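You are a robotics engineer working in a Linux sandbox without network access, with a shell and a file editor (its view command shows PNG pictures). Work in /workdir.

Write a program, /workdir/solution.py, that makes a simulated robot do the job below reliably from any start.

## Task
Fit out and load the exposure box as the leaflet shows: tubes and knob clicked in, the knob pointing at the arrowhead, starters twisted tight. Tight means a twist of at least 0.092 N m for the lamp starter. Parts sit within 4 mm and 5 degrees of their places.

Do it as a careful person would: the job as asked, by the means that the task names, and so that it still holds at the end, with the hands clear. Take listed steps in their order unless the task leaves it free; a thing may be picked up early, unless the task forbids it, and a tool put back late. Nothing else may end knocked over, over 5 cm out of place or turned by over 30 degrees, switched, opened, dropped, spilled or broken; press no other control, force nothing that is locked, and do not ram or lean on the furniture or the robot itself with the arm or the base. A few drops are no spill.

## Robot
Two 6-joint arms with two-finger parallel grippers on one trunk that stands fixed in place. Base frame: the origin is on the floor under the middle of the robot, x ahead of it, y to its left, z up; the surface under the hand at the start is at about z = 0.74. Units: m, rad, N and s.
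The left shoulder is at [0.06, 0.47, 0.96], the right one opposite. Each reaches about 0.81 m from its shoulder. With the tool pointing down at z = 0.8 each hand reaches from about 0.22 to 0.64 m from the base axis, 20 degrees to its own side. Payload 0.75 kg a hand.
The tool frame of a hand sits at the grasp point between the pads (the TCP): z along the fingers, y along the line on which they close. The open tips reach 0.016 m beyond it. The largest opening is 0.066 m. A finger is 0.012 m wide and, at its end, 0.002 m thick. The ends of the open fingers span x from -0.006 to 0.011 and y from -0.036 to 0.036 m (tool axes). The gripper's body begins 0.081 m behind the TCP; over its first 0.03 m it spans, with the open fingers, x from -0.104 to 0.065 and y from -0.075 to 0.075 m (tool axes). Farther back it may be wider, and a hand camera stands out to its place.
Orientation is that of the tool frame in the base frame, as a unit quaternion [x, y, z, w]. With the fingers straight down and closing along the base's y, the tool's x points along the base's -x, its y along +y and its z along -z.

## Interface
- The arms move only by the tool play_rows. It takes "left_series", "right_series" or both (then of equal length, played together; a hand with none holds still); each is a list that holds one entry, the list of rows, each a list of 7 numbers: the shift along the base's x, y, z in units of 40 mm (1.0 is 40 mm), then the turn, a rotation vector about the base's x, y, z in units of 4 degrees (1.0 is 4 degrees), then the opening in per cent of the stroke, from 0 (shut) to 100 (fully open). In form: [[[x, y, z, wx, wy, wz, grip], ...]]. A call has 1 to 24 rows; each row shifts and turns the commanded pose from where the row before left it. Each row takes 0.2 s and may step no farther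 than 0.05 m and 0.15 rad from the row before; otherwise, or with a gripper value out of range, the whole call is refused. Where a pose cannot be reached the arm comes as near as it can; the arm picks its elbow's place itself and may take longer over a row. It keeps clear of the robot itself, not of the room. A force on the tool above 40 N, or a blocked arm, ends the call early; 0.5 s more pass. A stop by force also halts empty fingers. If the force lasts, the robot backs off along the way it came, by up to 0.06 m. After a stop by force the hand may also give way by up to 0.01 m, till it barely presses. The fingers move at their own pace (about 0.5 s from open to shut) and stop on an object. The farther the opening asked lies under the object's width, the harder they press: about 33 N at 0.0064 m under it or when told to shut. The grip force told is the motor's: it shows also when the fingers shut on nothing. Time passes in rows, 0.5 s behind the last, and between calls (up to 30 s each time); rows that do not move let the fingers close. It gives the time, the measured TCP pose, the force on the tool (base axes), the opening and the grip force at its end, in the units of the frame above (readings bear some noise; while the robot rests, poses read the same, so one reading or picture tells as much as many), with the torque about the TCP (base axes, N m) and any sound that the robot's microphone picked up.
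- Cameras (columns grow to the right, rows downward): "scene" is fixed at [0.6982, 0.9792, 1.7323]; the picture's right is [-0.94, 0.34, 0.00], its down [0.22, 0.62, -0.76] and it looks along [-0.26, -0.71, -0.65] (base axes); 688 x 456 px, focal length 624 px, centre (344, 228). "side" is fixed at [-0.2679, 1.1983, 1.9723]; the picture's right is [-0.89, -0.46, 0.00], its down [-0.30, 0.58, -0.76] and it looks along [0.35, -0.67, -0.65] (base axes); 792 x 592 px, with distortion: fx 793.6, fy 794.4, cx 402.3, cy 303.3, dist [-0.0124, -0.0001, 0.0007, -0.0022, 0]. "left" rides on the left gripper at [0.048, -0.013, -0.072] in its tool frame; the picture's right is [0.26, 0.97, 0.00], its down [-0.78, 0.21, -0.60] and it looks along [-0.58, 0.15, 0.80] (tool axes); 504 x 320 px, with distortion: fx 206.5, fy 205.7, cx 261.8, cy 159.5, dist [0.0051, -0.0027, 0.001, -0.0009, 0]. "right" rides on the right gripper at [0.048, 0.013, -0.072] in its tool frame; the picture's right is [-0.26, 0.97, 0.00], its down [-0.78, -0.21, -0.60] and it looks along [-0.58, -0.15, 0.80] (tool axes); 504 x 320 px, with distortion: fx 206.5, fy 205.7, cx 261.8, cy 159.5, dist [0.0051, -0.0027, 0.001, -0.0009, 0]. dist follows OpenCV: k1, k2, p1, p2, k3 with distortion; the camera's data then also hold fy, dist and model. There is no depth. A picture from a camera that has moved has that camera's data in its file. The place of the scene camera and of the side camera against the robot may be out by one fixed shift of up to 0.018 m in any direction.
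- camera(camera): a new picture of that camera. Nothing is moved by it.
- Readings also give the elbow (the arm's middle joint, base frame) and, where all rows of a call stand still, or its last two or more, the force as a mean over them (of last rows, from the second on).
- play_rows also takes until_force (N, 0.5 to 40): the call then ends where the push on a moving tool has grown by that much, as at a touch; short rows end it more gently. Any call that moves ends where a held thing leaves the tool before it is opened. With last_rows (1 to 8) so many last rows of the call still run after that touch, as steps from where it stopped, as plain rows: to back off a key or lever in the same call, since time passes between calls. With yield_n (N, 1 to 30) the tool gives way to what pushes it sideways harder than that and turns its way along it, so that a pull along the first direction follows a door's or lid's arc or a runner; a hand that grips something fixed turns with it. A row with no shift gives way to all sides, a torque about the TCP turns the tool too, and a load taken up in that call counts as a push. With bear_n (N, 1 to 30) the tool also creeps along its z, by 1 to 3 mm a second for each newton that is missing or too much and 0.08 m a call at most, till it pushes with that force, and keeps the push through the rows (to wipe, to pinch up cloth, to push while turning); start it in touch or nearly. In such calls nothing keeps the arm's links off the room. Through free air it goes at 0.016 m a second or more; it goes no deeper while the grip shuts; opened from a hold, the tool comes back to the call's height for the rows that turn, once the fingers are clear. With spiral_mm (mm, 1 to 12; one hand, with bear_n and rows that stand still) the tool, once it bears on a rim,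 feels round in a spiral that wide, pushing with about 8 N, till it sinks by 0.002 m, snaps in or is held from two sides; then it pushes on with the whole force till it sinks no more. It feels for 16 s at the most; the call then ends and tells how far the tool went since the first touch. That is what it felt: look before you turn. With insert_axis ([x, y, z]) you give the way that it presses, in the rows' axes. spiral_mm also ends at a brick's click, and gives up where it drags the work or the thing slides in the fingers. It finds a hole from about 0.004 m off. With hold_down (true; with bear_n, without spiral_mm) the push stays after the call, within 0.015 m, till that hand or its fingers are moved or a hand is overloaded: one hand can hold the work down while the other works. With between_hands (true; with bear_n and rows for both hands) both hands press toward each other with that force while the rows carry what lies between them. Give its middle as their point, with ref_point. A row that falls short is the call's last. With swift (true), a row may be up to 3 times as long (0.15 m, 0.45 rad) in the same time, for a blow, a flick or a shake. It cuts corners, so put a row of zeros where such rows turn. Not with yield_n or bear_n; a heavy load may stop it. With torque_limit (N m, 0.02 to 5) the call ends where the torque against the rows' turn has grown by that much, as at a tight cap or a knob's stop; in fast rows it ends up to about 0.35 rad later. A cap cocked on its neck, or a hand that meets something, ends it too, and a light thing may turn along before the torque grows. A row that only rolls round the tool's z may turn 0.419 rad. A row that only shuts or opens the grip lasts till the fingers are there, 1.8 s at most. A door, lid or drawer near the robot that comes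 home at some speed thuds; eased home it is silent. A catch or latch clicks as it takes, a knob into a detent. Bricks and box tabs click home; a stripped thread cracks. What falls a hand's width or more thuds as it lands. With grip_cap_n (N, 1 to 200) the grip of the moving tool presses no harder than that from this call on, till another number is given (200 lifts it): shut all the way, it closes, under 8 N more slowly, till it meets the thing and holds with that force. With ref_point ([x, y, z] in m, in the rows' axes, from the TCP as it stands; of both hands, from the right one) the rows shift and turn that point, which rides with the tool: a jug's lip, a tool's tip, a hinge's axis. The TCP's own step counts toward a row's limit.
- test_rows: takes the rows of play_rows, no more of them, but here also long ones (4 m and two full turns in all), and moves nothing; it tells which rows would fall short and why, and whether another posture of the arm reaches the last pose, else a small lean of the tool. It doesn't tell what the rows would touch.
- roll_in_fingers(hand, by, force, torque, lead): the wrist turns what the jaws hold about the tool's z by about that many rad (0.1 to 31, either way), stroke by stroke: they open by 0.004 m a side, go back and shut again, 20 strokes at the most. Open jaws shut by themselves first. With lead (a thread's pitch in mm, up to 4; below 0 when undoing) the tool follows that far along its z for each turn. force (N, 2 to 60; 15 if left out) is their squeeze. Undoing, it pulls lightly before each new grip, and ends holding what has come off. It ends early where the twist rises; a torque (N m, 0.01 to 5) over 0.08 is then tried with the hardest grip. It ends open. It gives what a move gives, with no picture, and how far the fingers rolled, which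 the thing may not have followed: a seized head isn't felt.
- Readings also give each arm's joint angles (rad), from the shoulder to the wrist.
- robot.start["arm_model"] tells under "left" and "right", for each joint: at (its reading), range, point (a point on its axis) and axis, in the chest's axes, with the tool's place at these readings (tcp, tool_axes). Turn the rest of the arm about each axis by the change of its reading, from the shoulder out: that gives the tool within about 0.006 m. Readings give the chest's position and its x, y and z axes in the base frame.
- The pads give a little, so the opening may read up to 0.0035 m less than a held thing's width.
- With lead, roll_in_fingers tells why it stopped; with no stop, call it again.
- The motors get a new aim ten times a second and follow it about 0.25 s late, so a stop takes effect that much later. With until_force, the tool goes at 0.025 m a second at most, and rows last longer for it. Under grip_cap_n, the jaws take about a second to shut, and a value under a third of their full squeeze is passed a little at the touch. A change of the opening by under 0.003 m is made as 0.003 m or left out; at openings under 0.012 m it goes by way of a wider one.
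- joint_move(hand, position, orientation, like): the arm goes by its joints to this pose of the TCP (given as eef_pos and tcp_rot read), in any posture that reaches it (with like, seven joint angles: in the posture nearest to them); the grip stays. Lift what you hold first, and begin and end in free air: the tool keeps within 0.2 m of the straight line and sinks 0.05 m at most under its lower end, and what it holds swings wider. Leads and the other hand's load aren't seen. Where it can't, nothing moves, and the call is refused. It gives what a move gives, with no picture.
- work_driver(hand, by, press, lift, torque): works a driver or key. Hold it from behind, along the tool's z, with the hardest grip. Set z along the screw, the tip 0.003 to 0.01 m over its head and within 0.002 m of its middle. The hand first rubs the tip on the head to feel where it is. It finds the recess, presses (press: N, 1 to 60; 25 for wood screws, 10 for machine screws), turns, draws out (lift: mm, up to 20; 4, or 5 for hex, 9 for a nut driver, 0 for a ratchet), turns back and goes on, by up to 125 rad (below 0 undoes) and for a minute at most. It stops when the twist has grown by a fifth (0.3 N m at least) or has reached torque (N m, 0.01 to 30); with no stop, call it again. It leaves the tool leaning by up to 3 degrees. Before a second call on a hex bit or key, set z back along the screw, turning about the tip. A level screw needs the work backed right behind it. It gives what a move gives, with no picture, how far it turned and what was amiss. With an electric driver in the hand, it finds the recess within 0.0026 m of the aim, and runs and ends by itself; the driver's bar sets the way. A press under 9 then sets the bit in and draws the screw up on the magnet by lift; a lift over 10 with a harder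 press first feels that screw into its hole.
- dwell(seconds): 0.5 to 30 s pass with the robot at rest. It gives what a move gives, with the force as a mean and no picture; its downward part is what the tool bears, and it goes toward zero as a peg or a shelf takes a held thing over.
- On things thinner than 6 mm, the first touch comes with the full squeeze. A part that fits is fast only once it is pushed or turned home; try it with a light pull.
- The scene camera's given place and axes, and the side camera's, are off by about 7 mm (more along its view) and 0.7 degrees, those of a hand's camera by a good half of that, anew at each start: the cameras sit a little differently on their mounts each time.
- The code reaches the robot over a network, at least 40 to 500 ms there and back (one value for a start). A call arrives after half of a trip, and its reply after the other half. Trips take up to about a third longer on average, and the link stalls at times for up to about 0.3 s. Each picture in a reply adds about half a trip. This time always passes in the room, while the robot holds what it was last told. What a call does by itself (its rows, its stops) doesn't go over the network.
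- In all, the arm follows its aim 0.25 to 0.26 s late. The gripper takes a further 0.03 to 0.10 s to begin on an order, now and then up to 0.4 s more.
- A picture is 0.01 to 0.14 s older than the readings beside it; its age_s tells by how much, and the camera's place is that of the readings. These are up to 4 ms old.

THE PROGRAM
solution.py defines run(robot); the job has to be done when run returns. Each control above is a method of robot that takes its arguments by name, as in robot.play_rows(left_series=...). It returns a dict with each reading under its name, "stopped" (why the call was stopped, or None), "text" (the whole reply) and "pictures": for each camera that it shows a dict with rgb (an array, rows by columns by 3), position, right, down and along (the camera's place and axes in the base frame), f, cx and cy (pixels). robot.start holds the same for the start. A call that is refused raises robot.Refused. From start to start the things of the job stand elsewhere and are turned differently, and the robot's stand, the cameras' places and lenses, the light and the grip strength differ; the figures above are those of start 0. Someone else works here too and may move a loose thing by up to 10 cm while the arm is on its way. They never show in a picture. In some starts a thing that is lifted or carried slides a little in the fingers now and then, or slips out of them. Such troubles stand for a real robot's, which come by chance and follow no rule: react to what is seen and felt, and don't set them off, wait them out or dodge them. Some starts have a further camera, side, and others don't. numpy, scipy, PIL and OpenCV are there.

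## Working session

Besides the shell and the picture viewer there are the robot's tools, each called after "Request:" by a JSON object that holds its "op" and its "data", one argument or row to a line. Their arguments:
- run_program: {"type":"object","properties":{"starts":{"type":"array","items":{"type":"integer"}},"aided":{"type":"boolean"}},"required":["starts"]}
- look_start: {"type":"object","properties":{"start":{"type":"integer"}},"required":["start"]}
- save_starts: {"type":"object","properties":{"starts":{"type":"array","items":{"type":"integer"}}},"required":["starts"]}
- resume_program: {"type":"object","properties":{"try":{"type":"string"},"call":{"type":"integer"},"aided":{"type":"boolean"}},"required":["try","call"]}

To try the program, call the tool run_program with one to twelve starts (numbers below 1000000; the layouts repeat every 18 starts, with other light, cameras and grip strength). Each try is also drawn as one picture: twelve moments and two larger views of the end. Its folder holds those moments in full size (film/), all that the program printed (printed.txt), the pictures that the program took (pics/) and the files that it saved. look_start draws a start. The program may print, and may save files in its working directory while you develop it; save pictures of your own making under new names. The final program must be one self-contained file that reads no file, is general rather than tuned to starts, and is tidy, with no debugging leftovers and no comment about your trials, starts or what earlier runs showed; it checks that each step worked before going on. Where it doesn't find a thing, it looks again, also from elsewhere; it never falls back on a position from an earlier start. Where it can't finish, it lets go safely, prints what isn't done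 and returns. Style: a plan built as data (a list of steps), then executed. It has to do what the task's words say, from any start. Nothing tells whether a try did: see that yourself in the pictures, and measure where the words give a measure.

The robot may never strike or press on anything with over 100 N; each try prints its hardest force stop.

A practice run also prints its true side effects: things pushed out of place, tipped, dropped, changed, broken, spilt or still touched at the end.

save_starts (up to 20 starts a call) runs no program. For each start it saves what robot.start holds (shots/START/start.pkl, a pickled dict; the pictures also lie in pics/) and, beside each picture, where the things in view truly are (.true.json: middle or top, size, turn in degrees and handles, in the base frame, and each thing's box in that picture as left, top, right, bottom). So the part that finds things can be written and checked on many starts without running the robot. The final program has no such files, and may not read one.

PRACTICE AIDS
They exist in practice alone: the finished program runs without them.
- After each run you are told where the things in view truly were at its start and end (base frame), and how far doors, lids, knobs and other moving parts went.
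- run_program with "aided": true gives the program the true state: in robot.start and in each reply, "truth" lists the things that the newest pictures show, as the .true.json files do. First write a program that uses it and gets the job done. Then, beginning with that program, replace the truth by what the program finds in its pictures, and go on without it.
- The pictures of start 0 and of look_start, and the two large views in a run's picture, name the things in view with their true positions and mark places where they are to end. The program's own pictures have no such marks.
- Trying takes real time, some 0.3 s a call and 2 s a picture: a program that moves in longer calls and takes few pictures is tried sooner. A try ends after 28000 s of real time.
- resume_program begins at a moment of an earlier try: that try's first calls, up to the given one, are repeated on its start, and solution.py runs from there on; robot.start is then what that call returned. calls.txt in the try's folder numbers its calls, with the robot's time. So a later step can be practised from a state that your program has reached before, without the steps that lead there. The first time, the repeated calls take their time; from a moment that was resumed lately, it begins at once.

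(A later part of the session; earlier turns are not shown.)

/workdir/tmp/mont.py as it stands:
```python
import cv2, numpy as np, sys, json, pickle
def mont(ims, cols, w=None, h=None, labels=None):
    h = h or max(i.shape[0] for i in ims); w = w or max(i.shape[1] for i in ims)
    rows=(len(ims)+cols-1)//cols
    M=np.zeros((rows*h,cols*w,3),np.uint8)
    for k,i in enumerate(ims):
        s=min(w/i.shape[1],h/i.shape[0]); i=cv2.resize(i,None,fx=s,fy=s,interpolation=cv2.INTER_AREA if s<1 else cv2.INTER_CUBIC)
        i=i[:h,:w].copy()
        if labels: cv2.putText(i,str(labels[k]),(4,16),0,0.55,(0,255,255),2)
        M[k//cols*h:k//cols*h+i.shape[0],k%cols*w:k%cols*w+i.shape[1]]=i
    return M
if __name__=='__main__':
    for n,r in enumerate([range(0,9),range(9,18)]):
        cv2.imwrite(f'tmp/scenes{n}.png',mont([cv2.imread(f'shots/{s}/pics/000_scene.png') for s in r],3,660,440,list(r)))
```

View /workdir/tmp/scenes0.png

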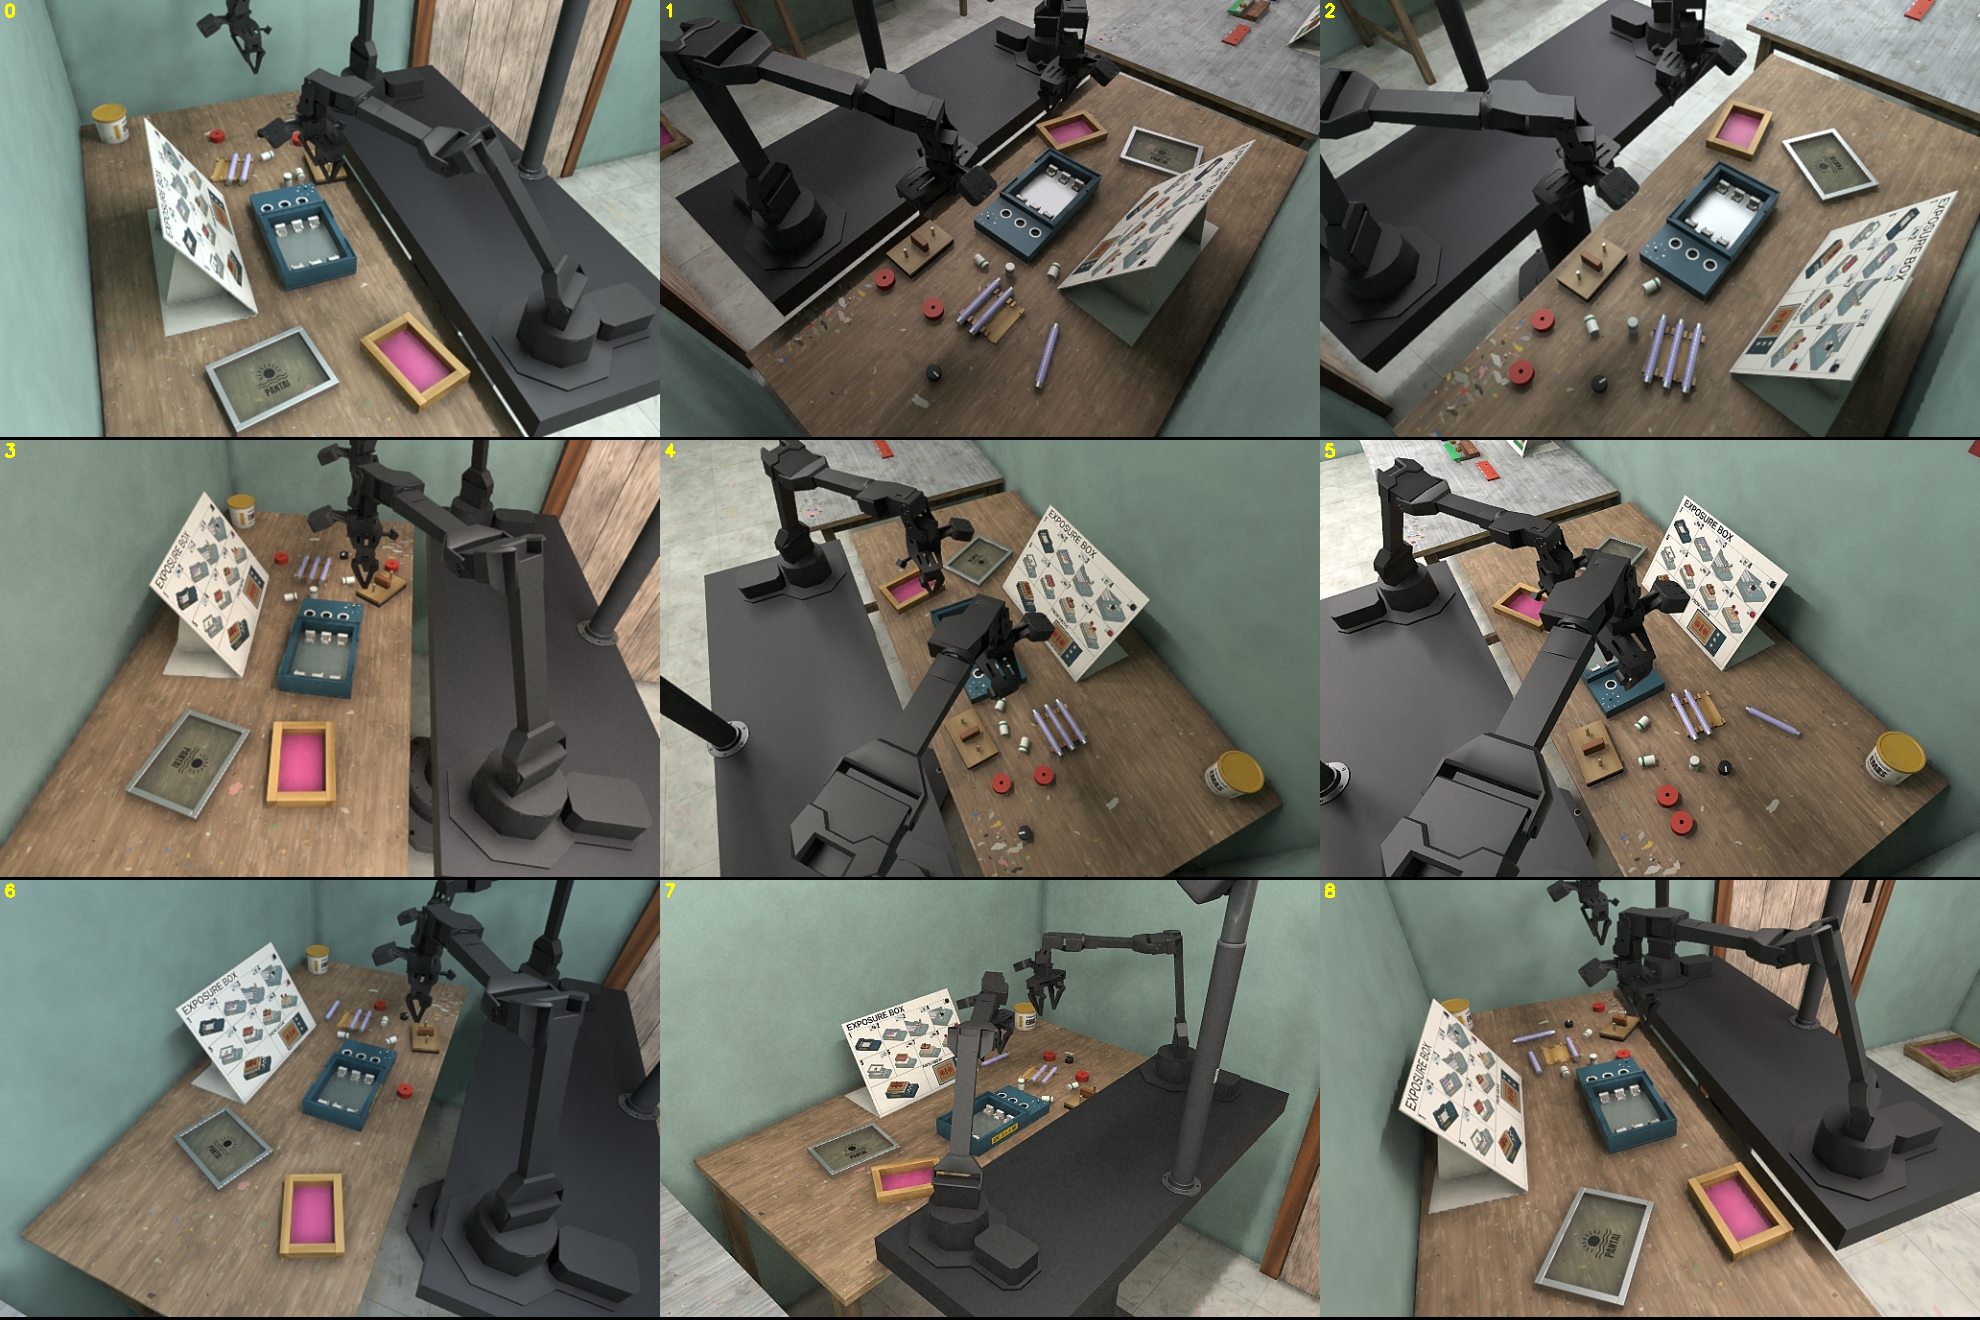

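View /workdir/tmp/scenes1.png

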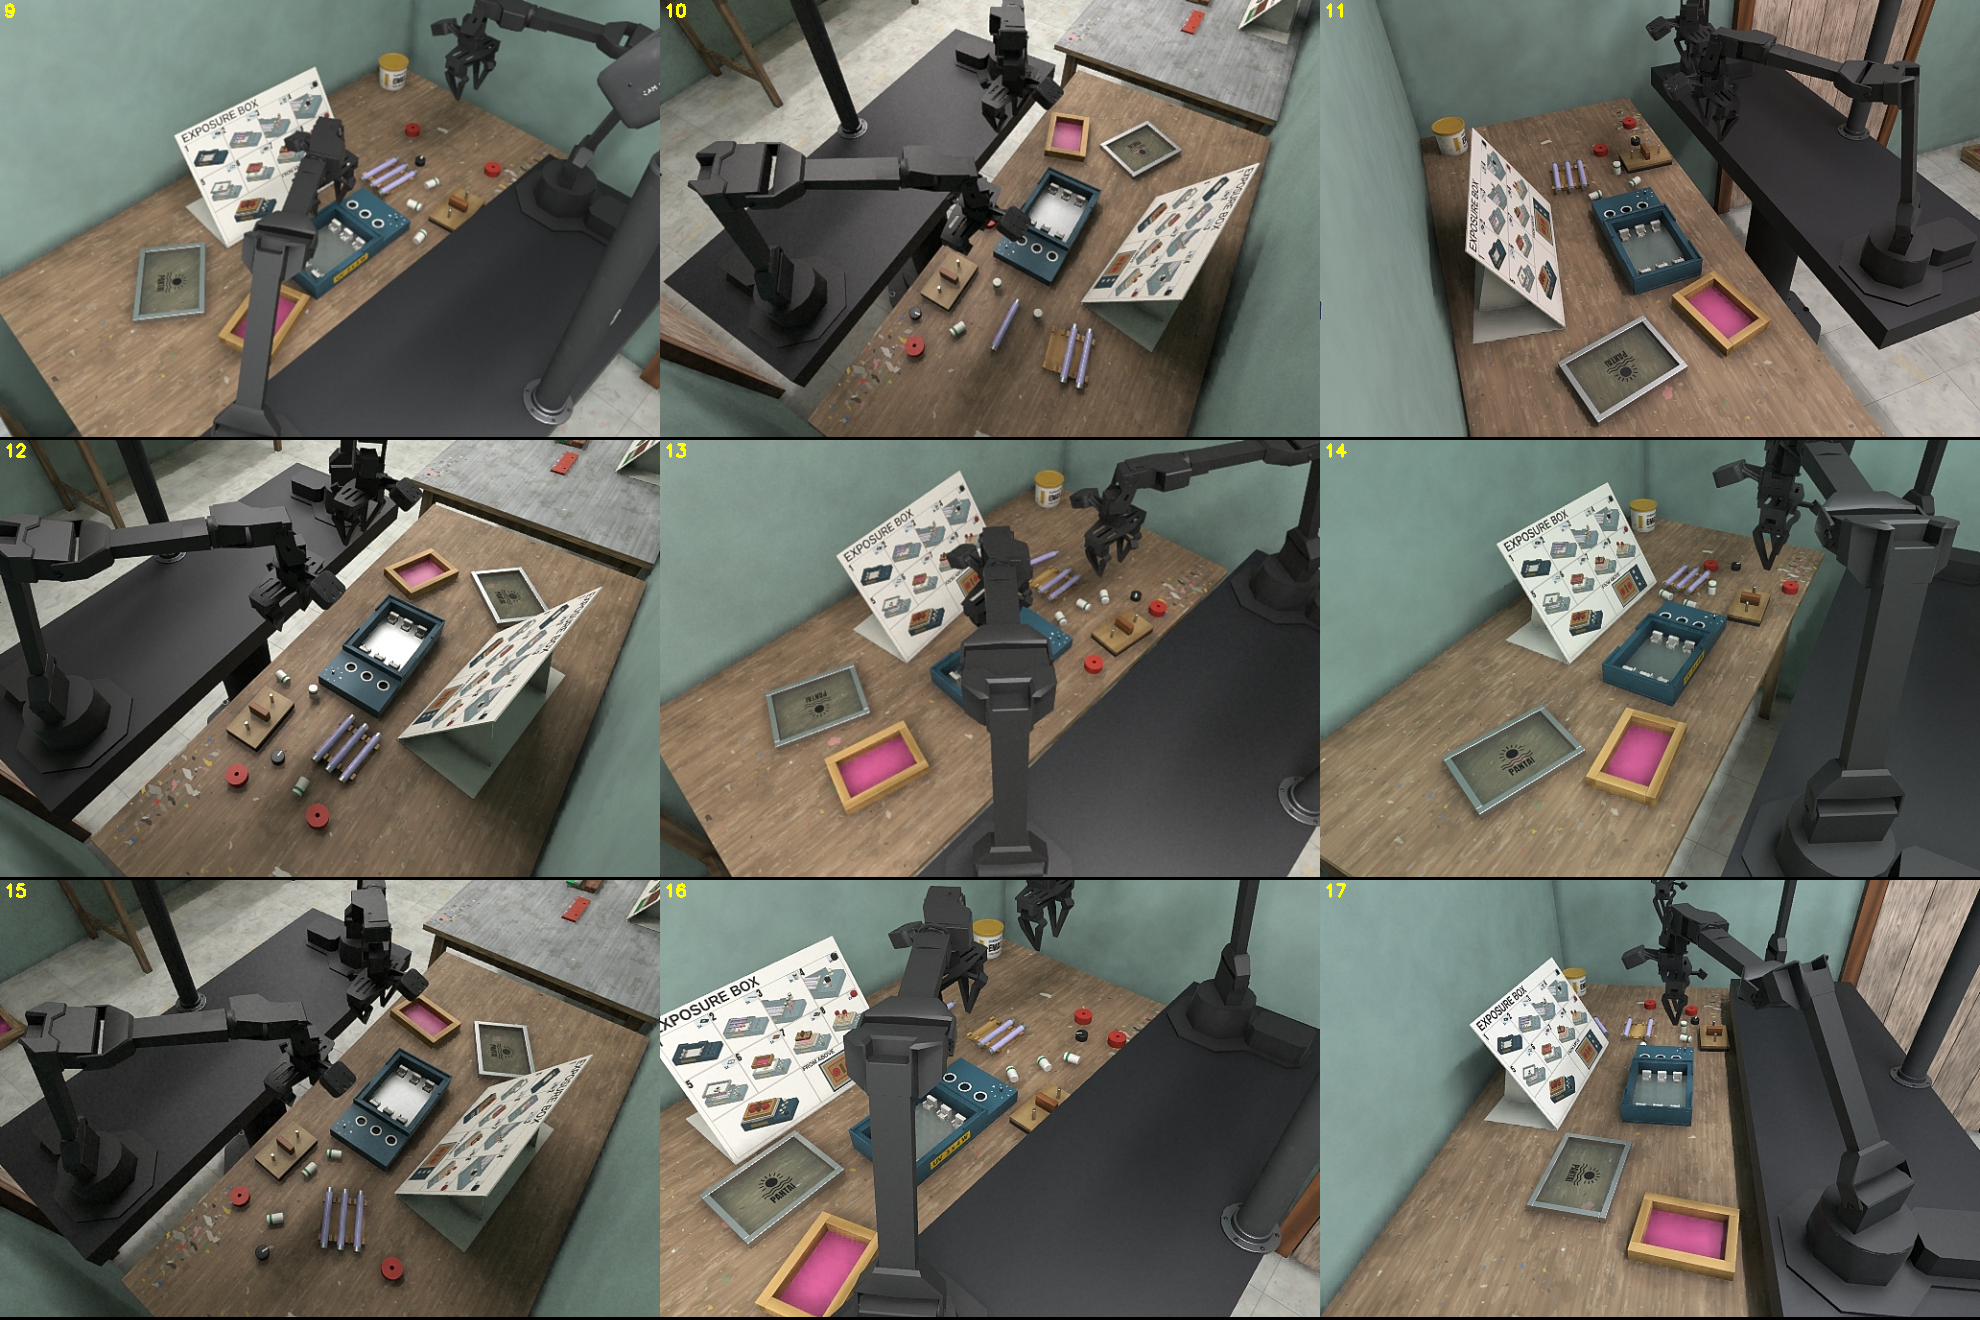

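```bash
cd /workdir
cat > solution.py <<'E'
import numpy as np, pickle, time
from scipy.spatial.transform import Rotation as Rot
np.set_printoptions(precision=4, suppress=True, linewidth=200)
DOWN = np.diag([-1.0, 1.0, -1.0])
def rz(d): return Rot.from_euler('z', d, degrees=True).as_matrix()
def ry(d): return Rot.from_euler('y', d, degrees=True).as_matrix()
def rx(d): return Rot.from_euler('x', d, degrees=True).as_matrix()
LOG=[]
class Arm:
    def __init__(s, robot, side):
        s.robot, s.side = robot, side
        s.read(robot.start); s.cp, s.cR = s.p.copy(), s.R.copy(); s.grip=100
    def read(s, r):
        s.r=r; s.p=np.array(r[s.side+'_eef_pos']); s.R=Rot.from_quat(r[s.side+'_tcp_rot']).as_matrix()
    def move(s, p, R, step=0.04, **kw):
        d=np.array(p)-s.cp; w=Rot.from_matrix(R@s.cR.T).as_rotvec()
        n=int(max(1,np.ceil(np.linalg.norm(d)/step),np.ceil(np.linalg.norm(w)/0.14)))
        row=list(d/n/0.04)+list(np.degrees(w)/n/4)+[s.grip]
        while n>0:
            k=min(n,24); n-=k
            t0=time.time()
            r=getattr(s.robot,'play_rows')(**{s.side+'_series':[[row]*k]},**kw)
        s.cp,s.cR=np.array(p,float),R; s.read(r)
        print(s.side,'cmd',s.cp,'err',(s.p-s.cp)*1000,'rot',np.degrees(Rot.from_matrix(s.R@R.T).as_rotvec()),r['stopped'],list(r.get('pictures',{})),round(time.time()-t0,1))
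        return r
    def snap(s,tag):
        r=s.robot.camera(camera=s.side); LOG.append((tag,dict(r),dict(s.r))); return r
def run(robot):
    L,R=Arm(robot,'left'),Arm(robot,'right')
    T={t['name']:t for t in robot.start['truth']}
    print(type(robot.start['truth']))
    lf=T['exposure leaflet']; c=np.array(lf['centre']); yaw=lf['yaw']+90
    Z=rz(yaw)
    r=L.move([0.3,0.35,1.05],DOWN); print(r['text']); print(r.keys())
    r=R.snap('first'); print(r['text'])
    n=Z@np.array([-0.81,0,0.59]); up=Z@np.array([0.59,0,0.81]); lt=Z@np.array([0,1,0])
    Rt=Z@ry(-10)@DOWN
    R.move([0.45,-0.1,1.05],Rt)
    for v in (0.10,0.02,-0.06):
        us=[-0.16,-0.06,0.04,0.14]
        for u in (us if v!=0.02 else us[::-1]):
            cam=c+up*(v-0.015)+lt*u+n*0.125
            R.move(cam-Rt@np.array([0.048,0.013,-0.072]),Rt); R.snap('leaf')
    R.move([0.4,-0.1,1.0],DOWN)
    pickle.dump(LOG,open('log.pkl','wb'))
E
```

```text
(no output)
```

Request:
{"op": "run_program", "data": {
  "starts": [1],
  "aided": true
}}

```text
start 1: the program ran to its end; ended at 35 s after 28 calls; force stops 0; side effects: none; picture: runs/003_start1/film.png
truly, at the start (base frame, m): framed glass middle [0.539, 0.394, 0.749], turned 14.0 degrees; pink coated screen middle [0.288, 0.298, 0.754], turned -114.0 degrees; pressure pad middle [0.252, -0.292, 0.765], turned -92.0 degrees; red ring weight middle [0.253, -0.405, 0.75], turned -91.0 degrees; red ring weight middle [0.388, -0.385, 0.75], turned -72.0 degrees; lamp tube middle [0.45, -0.306, 0.753], turned -90.0 degrees; lamp starter middle [0.529, -0.138, 0.75], turned 102.0 degrees; lamp tube middle [0.486, -0.307, 0.753], turned -90.0 degrees; lamp starter middle [0.454, -0.206, 0.758], turned -117.0 degrees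; lamp tube middle [0.632, -0.306, 0.748], turned 110.0 degrees; lamp starter middle [0.386, -0.227, 0.75], turned -9.0 degrees; timer knob middle [0.484, -0.479, 0.748], turned -92.0 degrees; exposure box middle [0.385, 0.001, 0.767], turned -90.0 degrees; tube rest middle [0.487, -0.307, 0.746], turned -90.0 degrees; exposure leaflet middle [0.665, 0.037, 0.873], turned -93.0 degrees
truly, at the end (base frame, m): framed glass middle [0.539, 0.394, 0.749], turned 14.0 degrees; pink coated screen middle [0.288, 0.298, 0.754], turned -114.0 degrees; pressure pad middle [0.252, -0.292, 0.765], turned -92.0 degrees; red ring weight middle [0.253, -0.405, 0.75], turned -91.0 degrees; red ring weight middle [0.388, -0.385, 0.75], turned -72.0 degrees; lamp tube middle [0.45, -0.306, 0.753], turned -90.0 degrees; lamp starter middle [0.529, -0.138, 0.75], turned 102.0 degrees; lamp tube middle [0.486, -0.307, 0.753], turned -90.0 degrees; lamp starter middle [0.454, -0.206, 0.758], turned -117.0 degrees; lamp tube middle [0.632, -0.306, 0.748], turned 110.0 degrees; lamp starter middle [0.386, -0.227, 0.75], turned -9.0 degrees; timer knob middle [0.484, -0.479, 0.748], turned -92.0 degrees; tube rest middle [0.487, -0.307, 0.746], turned -90.0 degrees
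0371, 0.4821, 1.265]
right_eef_pos: [0.354, -0.2929, 0.9947]
right_tcp_rot: [-0.001, 1.0, -0.003, -0.003]
right_contact_force: [0.4, 0.2, -0.2]
right_wrist_torque: [-0.02, -0.07, 0.03]
right_finger_gap: 0.066
right_finger_force: 0.1
right_joint angles: [0.543, -0.023, 0.0, 1.819, -0.002, 1.354, 0.541]
right_elbow: [0.1049, -0.443, 1.2609]
left joints allow a turn about the tool's z of: [3.491, -2.443]
chest position: [-0.0003, -0.0, 0.9601]
chest axes: [[1.0, 0.0, 0.0], [0.0, 1.0, 0.0], [0.0, 0.0, 1.0]]
dict_keys(['stopped', 'text', 'time_s', 'left_eef_pos', 'left_tcp_rot', 'left_contact_force', 'left_wrist_torque', 'left_finger_gap', 'left_finger_force', 'left_joint angles', 'left_elbow', 'right_eef_pos', 'right_tcp_rot', 'right_contact_force', 'right_wrist_torque', 'right_finger_gap', 'right_finger_force', 'right_joint angles', 'right_elbow', "left joints allow a turn about the tool's z of", 'chest position', 'chest axes', 'truth', 'pictures'])
taken
right cmd [ 0.45 -0.1   1.05] err [ 0.3 -1.4 -2.2] rot [-0.1063  0.247   0.3439] None [] 1.4
right cmd [ 0.6646 -0.1362  0.953 ] err [-160.3074   28.9168   69.371 ] rot [ 0.0228 -0.3272  0.0128] None [] 1.6
right cmd [ 0.6698 -0.0364  0.953 ] err [-165.241   -71.1461   69.471 ] rot [ 0.0228 -0.3272  0.0128] None [] 1.0
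right cmd [0.6751 0.0635 0.953 ] err [-170.4746 -171.0091   69.371 ] rot [ 0.0228 -0.3272  0.0128] None [] 1.0
right cmd [0.6803 0.1634 0.953 ] err [-176.2082 -270.172    69.171 ] rot [ 0.0128 -0.327   0.1269] None [] 1.2
right cmd [0.6332 0.1658 0.8882] err [-175.6729 -270.8423   48.771 ] rot [-1.4282  1.319  -0.0035] None [] 1.4
right cmd [0.6279 0.066  0.8882] err [-177.0393 -269.4793   55.471 ] rot [-0.9677  1.0785 -0.0771] None [] 1.2
right cmd [ 0.6227 -0.0339  0.8882] err [-175.5057 -269.1164   59.871 ] rot [-0.3974  1.0636 -0.0272] None [] 1.2
right cmd [ 0.6175 -0.1337  0.8882] err [-175.8721 -268.5534   62.971 ] rot [0.0519 1.1661 0.1265] None [] 1.3
right cmd [ 0.5703 -0.1313  0.8234] err [-177.2368 -271.2237   65.571 ] rot [0.287  1.0457 0.0326] None [] 1.2
right cmd [ 0.5756 -0.0314  0.8234] err [-179.3704 -274.3866   71.271 ] rot [ 0.4791 -0.3392  0.0527] None [] 1.1
right cmd [0.5808 0.0684 0.8234] err [-179.104  -275.3496   70.171 ] rot [ 0.2509 -0.3332  0.0328] None [] 1.1
right cmd [0.586  0.1683 0.8234] err [-177.9376 -275.2125   69.871 ] rot [ 0.1269 -0.3299  0.1369] None [] 1.0
right cmd [ 0.4 -0.1  1. ] err [-172.6 -267.8   72. ] rot [ 0.3438 -0.5729  0.3438] None [] 2.2
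```

```bash
cd /workdir; ls runs/003_start1 runs/003_start1/pics runs/003_start1/film; head -c 1500 runs/003_start1/printed.txt; cut -c1-200 runs/003_start1/calls.txt | head -8; python3 -c "
import pickle
L=pickle.load(open('runs/003_start1/log.pkl','rb'))
print(L[0][1].keys()); print(L[2][2]['text'])
"
```

```text
runs/003_start1:
calls.txt
film
film.png
log.pkl
pics
printed.txt
solution.py

runs/003_start1/film:
00_0s.png
01_5s.png
02_5s.png
03_10s.png
04_17s.png
05_17s.png
06_22s.png
07_22s.png
08_28s.png
09_34s.png
10_34s.png
11_35s.png

runs/003_start1/pics:
000_left.json
000_left.png
000_right.json
000_right.png
000_scene.json
000_scene.png
000_side.json
000_side.png
002_right.json
002_right.png
006_right.json
006_right.png
008_right.json
008_right.png
011_right.json
011_right.png
013_right.json
013_right.png
015_right.json
015_right.png
018_right.json
018_right.png
020_right.json
020_right.png
022_right.json
022_right.png
025_right.json
025_right.png
027_right.json
027_right.png
030_right.json
030_right.png
032_right.json
032_right.png
<class 'list'>
left cmd [0.3  0.35 1.05] err [ 3.1 -4.2  2.9] rot [-0.1146  0.2292  0.    ] None [] 1.3
time_s: 2.2
left_eef_pos: [0.3031, 0.3458, 1.0529]
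left_tcp_rot: [0.0, 1.0, -0.001, -0.002]
left_contact_force: [8.5, -3.7, 2.6]
left_wrist_torque: [-0.04, -0.31, 0.01]
left_finger_gap: 0.066
left_finger_force: 0.0
left_joint angles: [0.469, -0.281, 0.0, 1.894, 0.003, 1.534, 0.469]
left_elbow: [0.0371, 0.4821, 1.265]
right_eef_pos: [0.354, -0.2929, 0.9947]
right_tcp_rot: [-0.001, 1.0, -0.003, -0.003]
right_contact_force: [0.4, 0.2, -0.2]
right_wrist_torque: [-0.02, -0.07, 0.03]
right_finger_gap: 0.066
right_finger_force: 0.1
right_joint angles: [0.543, -0.023, 0.0, 1.819, -0.002, 1.354, 0.541]
right_elbow: [0.1049, -0.443, 1.2609]
left joints allow a turn about the tool's z of: [3.491, -2.443]
chest position: [-0.0003, -0.0, 0.9601]
chest axes: [[1.0, 0.0, 0.0], [0.0, 1.0, 0.0], [0.0, 0.0, 1.0]]
dict_keys(['stopped', 'text', 'time_s', 'left_eef_pos', 'left_tcp_rot', 'left_contact_force', 'left_wrist_torque', 'left_finger_gap', 'left_finger_force', 'left_joint angles', 'left_elbow', 'right_eef_pos', 'right_tcp_rot', 'right_contact_force', 'right_wrist_torque', 'right_finger_gap', 'right_finger_force', 'right_joint angles', 'right_elbow', "left joints allow a turn about the tool's z of", 'chest position', 'chest axes', 'truth', 'pictures'])
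taken
right cmd [ 0.45 -0.1   1.05] err [ 0.3 -1.4 -2.2] rot [-0.1063  0.247   0.3439] None [] 1.4
right cmd [ 0.6646 -0.1362  0.953 ] er1 2.2 s play_rows
2 2.7 s camera
3 5.1 s play_rows
4 6.7 s play_rows
5 7.1 s camera
6 8.5 s play_rows
7 9.0 s camera
8 10.4 s play_rows
dict_keys(['stopped', 'text', 'taken', 'truth', 'pictures'])
time_s: 8.5
left_eef_pos: [0.3015, 0.3476, 1.0524]
left_tcp_rot: [-0.002, 1.0, -0.001, -0.004]
left_contact_force: [5.7, -3.8, 2.3]
left_wrist_torque: [-0.05, -0.23, 0.03]
left_finger_gap: 0.066
left_finger_force: 0.0
left_joint angles: [0.466, -0.286, 0.0, 1.899, 0.005, 1.536, 0.468]
left_elbow: [0.0349, 0.4819, 1.2649]
right_eef_pos: [0.5046, -0.1075, 1.0225]
right_tcp_rot: [0.026, 0.996, -0.002, 0.09]
right_contact_force: [-3.4, -3.1, -0.2]
right_wrist_torque: [0.15, -0.16, 0.01]
right_finger_gap: 0.066
right_finger_force: 0.0
right_joint angles: [0.728, 0.915, 0.0, 0.234, -0.131, 1.862, 0.733]
right_elbow: [0.265, -0.2881, 1.096]
right hand out of reach, approached as far as the arm can: row 1 (row 1: the arm is stretched; short by 0.033 m and 0.0 rad)
right joints allow a turn about the tool's z of: [2.269, -3.665]
chest position: [-0.0003, -0.0, 0.9601]
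chest axes: [[1.0, 0.0, 0.0], [0.0, 1.0, 0.0], [0.0, 0.0, 1.0]]
```

View /workdir/runs/003_start1/film.png

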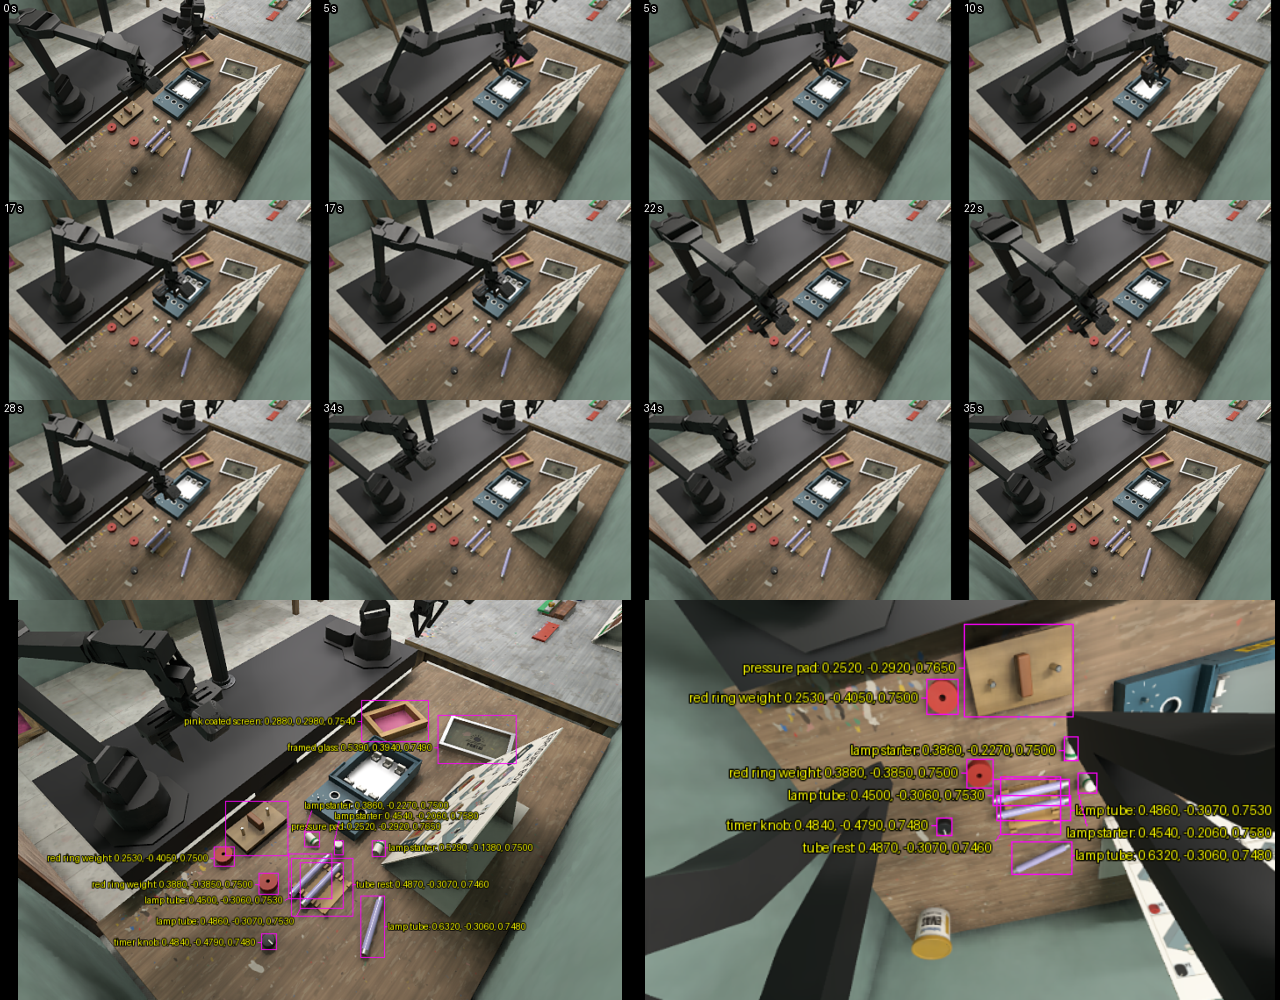

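```bash
cd /workdir; mkdir -p dev; cat > dev/kin.py <<'E'
import numpy as np
from scipy.spatial.transform import Rotation as Rot
np.set_printoptions(precision=4, suppress=True, linewidth=200)
DOWN = np.diag([-1.0, 1.0, -1.0])
def rz(d): return Rot.from_euler('z', d, degrees=True).as_matrix()
def ry(d): return Rot.from_euler('y', d, degrees=True).as_matrix()
def rx(d): return Rot.from_euler('x', d, degrees=True).as_matrix()
SH={'left':np.array([0.06,0.47,0.96]),'right':np.array([0.06,-0.47,0.96])}
L1,L2,L3,OFF=0.30594,0.3,0.1997,np.arctan2(0.06,0.3)
LO=np.array([-3.054,-1.815,0.035,-3.054,-1.8326,-3.054]); HI=np.array([3.054,1.2217,3.106,3.054,2.199,3.054])
def fk(side,q):
    s=-1 if side=='left' else 1
    d=np.degrees
    A=rz(d(s*q[0])); e=SH[side]+A@ry(d(q[1]+OFF))@[0,0,L1]
    B=A@ry(d(q[1]+q[2])); w=e+B@[0,0,L2]
    R=B@rz(d(s*q[3]))@ry(d(q[4]))@rz(d(s*q[5]))
    return w+R@[0,0,L3],R
def ik(side,p,R):
    s=-1 if side=='left' else 1
    w=np.array(p)-R[:,2]*L3-SH[side]; r=np.hypot(w[0],w[1]); D=np.linalg.norm(w)
    if D>L1+L2: return None
    yaw=np.arctan2(w[1],w[0]); a=np.arctan2(r,w[2])
    b=np.arccos(np.clip((L1*L1+D*D-L2*L2)/(2*L1*D),-1,1)); c=np.arccos(np.clip((L2*L2+D*D-L1*L1)/(2*L2*D),-1,1))
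    q1=a-b-OFF; q2=a+c-q1
    M=(rz(np.degrees(yaw))@ry(np.degrees(a+c))).T@R
    q4=np.arccos(np.clip(M[2,2],-1,1)); q3=np.arctan2(M[1,2],M[0,2]); q5=np.arctan2(M[2,1],-M[2,0])
    return np.array([s*yaw,q1,q2,s*q3,q4,s*q5])
def margin(side,p,R):
    q=ik(side,p,R)
    return -1 if q is None else min((q-LO).min(),(HI-q).min())
E
python3 - <<'E'
import sys; sys.path.insert(0,'/workdir/dev')
from kin import *
import pickle
L=pickle.load(open('/workdir/runs/003_start1/log.pkl','rb'))
for _,_,r in L[:5]:
  for s in('left','right'):
    q=np.delete(r[s+'_joint angles'],2); p,R=fk(s,q); Rr=Rot.from_quat(r[s+'_tcp_rot']).as_matrix()
    print(s,(p-r[s+'_eef_pos'])*1000,np.degrees(Rot.from_matrix(R@Rr.T).as_rotvec()),ik(s,r[s+'_eef_pos'],Rr)-q)
E
```

```text
left [-0.0646 -0.4904  0.2685] [ 0.0152  0.078  -0.1272] [-0.0004 -0.0019  0.0038 -0.0009 -0.0029  0.002 ]
right [ 0.5761  0.3255 -0.0847] [-0.0004  0.0113  0.0251] [ 0.0001 -0.0023  0.0024 -0.0001 -0.0003  0.0006]
left [ 0.3967 -0.4284  0.5874] [-0.0019 -0.0529 -0.1038] [-0.001  -0.0012  0.003   0.0004 -0.001   0.0007]
right [ 0.0648 -0.0805 -0.7538] [-0.1039  0.1521  0.0589] [ 0.0004 -0.0173  0.0321  0.0001 -0.0177  0.0036]
left [ 0.3178 -0.3378 -0.0095] [ 0.0495  0.0495 -0.1038] [-0.0009 -0.0022  0.002   0.0004 -0.0009  0.0009]
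right [ 0.0701  0.3715 -0.8012] [-0.0329  0.0632  0.0726] [-0.0003 -0.0108  0.0188 -0.0001 -0.009   0.0021]
left [ 0.4628  0.0461 -0.1095] [0.0495 0.0495 0.0108] [ 0.0006 -0.0021  0.0015  0.0004 -0.0006  0.0004]
right [-0.0403  0.2731 -1.2992] [-0.1091  0.1488  0.0726] [-0.0003 -0.0131  0.0217 -0.     -0.0116  0.0024]
left [0.1399 0.2077 0.4352] [0.0495 0.0495 0.0102] [ 0.0006 -0.0008  0.0022  0.0004 -0.0025  0.0004]
right [-0.2464  0.5201 -0.2356] [-0.0123  0.0697  0.0458] [-0.0007 -0.017   0.0333 -0.     -0.0172  0.0021]
```

```bash
cd /workdir; cat > dev/base0.py <<'E'
import pickle, time
LOG=[]
class Arm:
    def __init__(s, robot, side):
        s.robot, s.side = robot, side
        s.read(robot.start); s.cp, s.cR = s.p.copy(), s.R.copy(); s.grip=100
    def read(s, r):
        s.r=r; s.p=np.array(r[s.side+'_eef_pos']); s.R=Rot.from_quat(r[s.side+'_tcp_rot']).as_matrix()
        s.F=np.array(r[s.side+'_contact_force']); s.T=np.array(r[s.side+'_wrist_torque']); s.gap=r[s.side+'_finger_gap']
    def play(s, poses, **kw):
        rows=[]
        for p,R in poses:
            rows.append(list((p-s.cp)/0.04)+list(np.degrees(Rot.from_matrix(R@s.cR.T).as_rotvec())/4)+[s.grip]); s.cp,s.cR=np.array(p,float),R
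        for k in range(0,len(rows),24):
            r=s.robot.play_rows(**{s.side+'_series':[rows[k:k+24]]},**kw)
        s.read(r)
        extra=[l for l in r['text'].split('\n') if not l.startswith(('left_','right_','time_s','chest','left joints','right joints'))]
        print(s.side,'cmd',s.cp,'err',((s.p-s.cp)*1000).round(1),'rot',np.degrees(Rot.from_matrix(s.R@s.cR.T).as_rotvec()).round(1),'F',s.F,s.gap,r['stopped'],extra)
        return r
    def move(s, p, R, step=0.04, **kw):
        d=np.array(p)-s.cp; w=Rot.from_matrix(R@s.cR.T).as_rotvec()
        n=int(max(1,np.ceil(np.linalg.norm(d)/step),np.ceil(np.linalg.norm(w)/0.14)))
        return s.play([(s.cp+d*k/n,Rot.from_rotvec(w*k/n).as_matrix()@s.cR) for k in range(1,n+1)],**kw)
    def jmove(s,p,R):
        q0,q1=ik(s.side,s.cp,s.cR),ik(s.side,p,R)
        for n in range(1,200):
            P=[fk(s.side,q0+(q1-q0)*k/n) for k in range(n+1)]
            if all(np.linalg.norm(a[0]-b[0])<0.045 and Rot.from_matrix(a[1]@b[1].T).magnitude()<0.14 for a,b in zip(P,P[1:])): break
        return s.play(P[1:])
    def snap(s,tag):
        r=s.robot.camera(camera=s.side); LOG.append((tag,s.side,dict(r),dict(s.r))); return r
E
cat > dev/e2.py <<'E'
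def run(robot):
    L,R=Arm(robot,'left'),Arm(robot,'right')
    T={t['name']:t for t in robot.start['truth']}
    lf=T['exposure leaflet']; c=np.array(lf['centre']); yaw=lf['yaw']+90
    Z=rz(yaw)
    n=Z@np.array([-0.81,0,0.59]); up=Z@np.array([0.59,0,0.81]); lt=Z@np.array([0,1,0])
    L.move([0.3,0.4,1.0],DOWN)
    for A,sg in((R,-1),(L,1)):
        first=True
        for v in (0.09,0.0,-0.09):
            for u in ((0.15,0.05) if v!=0 else (0.05,0.15)):
                cam=c+up*(v+0.012)+lt*u*sg+n*0.125
                Rt=Z@rz(-sg*20)@ry(105)@rz(180+sg*18)
                p=cam-Rt@np.array([0.048,-sg*0.013,-0.072])
                print(ik(A.side,p,Rt),margin(A.side,p,Rt))
                if margin(A.side,p,Rt)<0.02: continue
                if first: A.jmove(p+[-0.1,sg*0.05,0.05],Rt); first=False
                A.jmove(p,Rt); A.snap('leaf')
        A.move(A.cp+[-0.1,sg*0.05,0.12],A.cR)
        A.jmove([0.3,sg*0.4,1.0],DOWN)
    pickle.dump(LOG,open('log.pkl','wb'))
E
cat dev/kin.py dev/base0.py dev/e2.py > solution.py; python3 - <<'E'
import sys; sys.path.insert(0,'/workdir/dev')
from kin import *
c=np.array([0.665,0.037,0.873]);Z=rz(-3)
n=Z@np.array([-0.81,0,0.59]); up=Z@np.array([0.59,0,0.81]); lt=Z@np.array([0,1,0])
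for side,sg in(('right',-1),('left',1)):
  for v in (0.09,0.0,-0.09):
    for u in (0.15,0.05):
        cam=c+up*(v+0.012)+lt*u*sg+n*0.125
        Rt=Z@rz(-sg*20)@ry(105)@rz(180+sg*18)
        p=cam-Rt@np.array([0.048,-sg*0.013,-0.072])
        print(side,p,ik(side,p,Rt),round(margin(side,p,Rt),2),Rt@[-0.58,sg*0.15,0.8], min((p+Rt@[0,y,0.016]-c)@n for y in(-.036,.036)))
E
```

```text
right [ 0.6711 -0.0964  0.9628] [ 0.6393  0.7856  1.1793 -1.8987  0.3499 -1.4454] 0.44 [ 0.6017  0.1457 -0.7846] 0.02284630815778893
right [0.6763 0.0034 0.9628] [ 0.768   1.1821  0.4011 -1.0559  0.5281 -2.3337] 0.04 [ 0.6017  0.1457 -0.7846] 0.022846308157788937
right [ 0.618  -0.0937  0.8899] [ 0.7082  0.7952  1.4429 -2.299   0.5441 -0.9664] 0.43 [ 0.6017  0.1457 -0.7846] 0.022846308157788865
right [0.6233 0.0062 0.8899] [ 0.8367  1.0435  0.9299 -1.7433  0.5283 -1.532 ] 0.18 [ 0.6017  0.1457 -0.7846] 0.02284630815778887
right [ 0.565  -0.0909  0.817 ] [ 0.7888  0.8811  1.5949 -2.4114  0.7535 -0.7547] 0.34 [ 0.6017  0.1457 -0.7846] 0.02284630815778884
right [0.5703 0.009  0.817 ] [ 0.914   1.082   1.1293 -2.0106  0.6661 -1.1639] 0.14 [ 0.6017  0.1457 -0.7846] 0.022846308157788847
left [0.685  0.1691 0.9628] [ 0.467   0.6832  1.3744 -2.8642  0.2331 -0.5674] 0.19 [ 0.5831 -0.2078 -0.7846] 0.022846308157788917
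left [0.6798 0.0692 0.9628] [ 0.6344  0.8527  1.0499 -1.8399  0.2335 -1.5474] 0.37 [ 0.5831 -0.2078 -0.7846] 0.02284630815778891
left [0.632  0.1718 0.8899] [ 0.5142  0.6973  1.6485 -2.9218  0.522  -0.4761] 0.13 [ 0.5831 -0.2078 -0.7846] 0.022846308157788847
left [0.6267 0.072  0.8899] [ 0.6922  0.8334  1.3634 -2.447   0.4474 -0.8811] 0.39 [ 0.5831 -0.2078 -0.7846] 0.02284630815778884
left [0.5789 0.1746 0.817 ] [ 0.5725  0.7915  1.8244 -2.9088  0.7933 -0.4343] 0.15 [ 0.5831 -0.2078 -0.7846] 0.02284630815778882
left [0.5737 0.0748 0.817 ] [ 0.7606  0.9002  1.5482 -2.5721  0.6811 -0.6789] 0.32 [ 0.5831 -0.2078 -0.7846] 0.022846308157788812
```

```bash
cd /workdir; sed -i 's/(0.09,0.0,-0.09)/(0.11,0.06,0.015)/; s/if v!=0 else/if v!=0.06 else/' dev/e2.py; cat dev/kin.py dev/base0.py dev/e2.py > solution.py
```

```text
(no output)
```

Request:
{"op": "run_program", "data": {
  "starts": [1],
  "aided": true
}}

```text
start 1: the program ran to its end; ended at 62 s after 33 calls; force stops 0; side effects: none; picture: runs/004_start1/film.png
truly, at the start (base frame, m): framed glass middle [0.539, 0.394, 0.749], turned 14.0 degrees; pink coated screen middle [0.288, 0.298, 0.754], turned -114.0 degrees; pressure pad middle [0.252, -0.292, 0.765], turned -92.0 degrees; red ring weight middle [0.253, -0.405, 0.75], turned -91.0 degrees; red ring weight middle [0.388, -0.385, 0.75], turned -72.0 degrees; lamp tube middle [0.45, -0.306, 0.753], turned -90.0 degrees; lamp starter middle [0.529, -0.138, 0.75], turned 102.0 degrees; lamp tube middle [0.486, -0.307, 0.753], turned -90.0 degrees; lamp starter middle [0.454, -0.206, 0.758], turned -117.0 degrees; lamp tube middle [0.632, -0.306, 0.748], turned 110.0 degrees; lamp starter middle [0.386, -0.227, 0.75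], turned -9.0 degrees; timer knob middle [0.484, -0.479, 0.748], turned -92.0 degrees; exposure box middle [0.385, 0.001, 0.767], turned -90.0 degrees; tube rest middle [0.487, -0.307, 0.746], turned -90.0 degrees; exposure leaflet middle [0.665, 0.037, 0.873], turned -93.0 degrees
truly, at the end (base frame, m): framed glass middle [0.539, 0.394, 0.749], turned 14.0 degrees; pink coated screen middle [0.288, 0.298, 0.754], turned -114.0 degrees; pressure pad middle [0.252, -0.292, 0.765], turned -92.0 degrees; red ring weight middle [0.253, -0.405, 0.75], turned -91.0 degrees; red ring weight middle [0.388, -0.385, 0.75], turned -72.0 degrees; lamp tube middle [0.45, -0.306, 0.753], turned -90.0 degrees; lamp starter middle [0.529, -0.138, 0.75], turned 102.0 degrees; lamp tube middle [0.486, -0.307, 0.753], turned -90.0 degrees; lamp starter middle [0.454, -0.206, 0.758], turned -117.0 degrees; lamp tube middle [0.632, -0.306, 0.748], turned 110.0 degrees; lamp starter middle [0.386, -0.227, 0.75], turned -9.0 degrees; timer knob middle [0.484, -0.479, 0.748], turned -92.0 degrees; tube rest middle [0.487, -0.307, 0.746], turned -90.0 degrees
r [ 0.  -3.2 -3.7] rot [-0.4  1.4 -1.3] F [-8.9 -5.1  1.7] 0.066 None []
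right cmd [ 0.6829 -0.097   0.979 ] err [-2.  -1.6  2.2] rot [-1.3  0.6 -1. ] F [-14.1  -8.9   5.5] 0.066 None []
None -1
[ 0.79    1.0888  0.6689 -1.3635  0.4863 -1.9803] 0.13289894329273744
right cmd [0.6586 0.0044 0.9385] err [-0.4 -0.8 -6.5] rot [-1.   1.7 -0.6] F [-11.  -12.9   2.9] 0.066 None []
[ 0.6611  0.7787  1.2823 -2.0897  0.4076 -1.23  ] 0.4429776432620802
right cmd [ 0.6534 -0.0955  0.9385] err [ -0.7   1.5 -30.2] rot [-2.   2.9 -1.1] F [11.   9.2 -7. ] 0.066 None []
[ 0.696   0.7877  1.4077 -2.2616  0.5089 -1.0182] 0.43400404851778207
right cmd [ 0.6269 -0.0941  0.902 ] err [ -1.2  -1.3 -25.2] rot [-1.9  2.9 -0.8] F [10.6  7.3 -6.1] 0.066 None []
[ 0.8247  1.0472  0.8788 -1.6682  0.5109 -1.6236] 0.17450621283556234
right cmd [0.6321 0.0057 0.902 ] err [-1.  -2.5 -7.3] rot [-1.4  1.6 -0.5] F [-10.9 -11.7   5.1] 0.066 None []
right cmd [ 0.5321 -0.0443  1.022 ] err [  4.7   3.4 -24.1] rot [-2.2  2.3 -0.7] F [ 8.8  9.9 -2.5] 0.066 None []
right cmd [ 0.3 -0.4  1. ] err [ 3.5  1.9 -0.6] rot [-0.2  0.2  0.6] F [9.1 3.  1.6] 0.066 None []
[ 0.4577  0.6927  1.2964 -2.8053  0.1653 -0.6316] 0.24871348182596886
left cmd [0.5968 0.2184 1.029 ] err [-2.2  1.8  1.7] rot [0.6 1.2 1.3] F [-9.3  3.8  0.4] 0.066 None []
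left cmd [0.6968 0.1684 0.979 ] err [-3.1  1.7 -0.1] rot [1.  1.2 1. ] F [-13.    2.8   2.7] 0.066 None []
[ 0.6228  0.8745  0.9516 -1.5118  0.2141 -1.8871] 0.3472239179881379
left cmd [0.6915 0.0686 0.979 ] err [ 0.1  1.1 -3.3] rot [1.3 1.1 0.9] F [-9.8  8.1  5.6] 0.066 None []
[ 0.6527  0.8341  1.1736 -2.1627  0.2935 -1.2063] 0.3875640900859184
left cmd [0.6621 0.0701 0.9385] err [  0.7   1.4 -23.6] rot [1.8 2.7 1.4] F [11.8 -7.3 -6.2] 0.066 None []
[ 0.4817  0.6781  1.4784 -2.9018  0.332  -0.5206] 0.1522453428002577
left cmd [0.6673 0.17   0.9385] err [ -2.3  -3.2 -23.1] rot [1.7 3.2 1.4] F [12.5 -6.5 -5.4] 0.066 None []
[ 0.5056  0.689   1.6102 -2.9202  0.4753 -0.4846] 0.1337960814270267
left cmd [0.6408 0.1714 0.902 ] err [ -2.    1.5 -16.3] rot [1.7 2.5 1.4] F [ 9.5 -5.1 -3.7] 0.066 None []
[ 0.6819  0.8297  1.3218 -2.4015  0.4077 -0.9375] 0.3920280702418403
left cmd [0.6356 0.0715 0.902 ] err [-3.1  3.7 -0.2] rot [1.5 1.1 1.2] F [-10.3   7.7   3.8] 0.066 None []
left cmd [0.5356 0.1215 1.022 ] err [  3.6  -1.2 -14.5] rot [2.1 1.8 1.3] F [ 8.1 -8.  -3.5] 0.066 None []
left cmd [0.3 0.4 1. ] err [ 3.  -1.   3.8] rot [-0.3  0.  -0.6] F [ 9.  -3.1  1.4] 0.066 None []
```

```bash
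cd /workdir; python3 - <<'E'
import pickle,cv2,sys
sys.path.insert(0,'tmp')
from mont import mont
L=pickle.load(open('runs/004_start1/log.pkl','rb'))
ims=[l[2]['pictures'][l[1]]['rgb'][::-1,::-1,::-1] for l in L]
print(len(ims))
cv2.imwrite('tmp/a.png',mont(ims,4,504,320,list(range(len(ims)))))
E
```

```text
11
```

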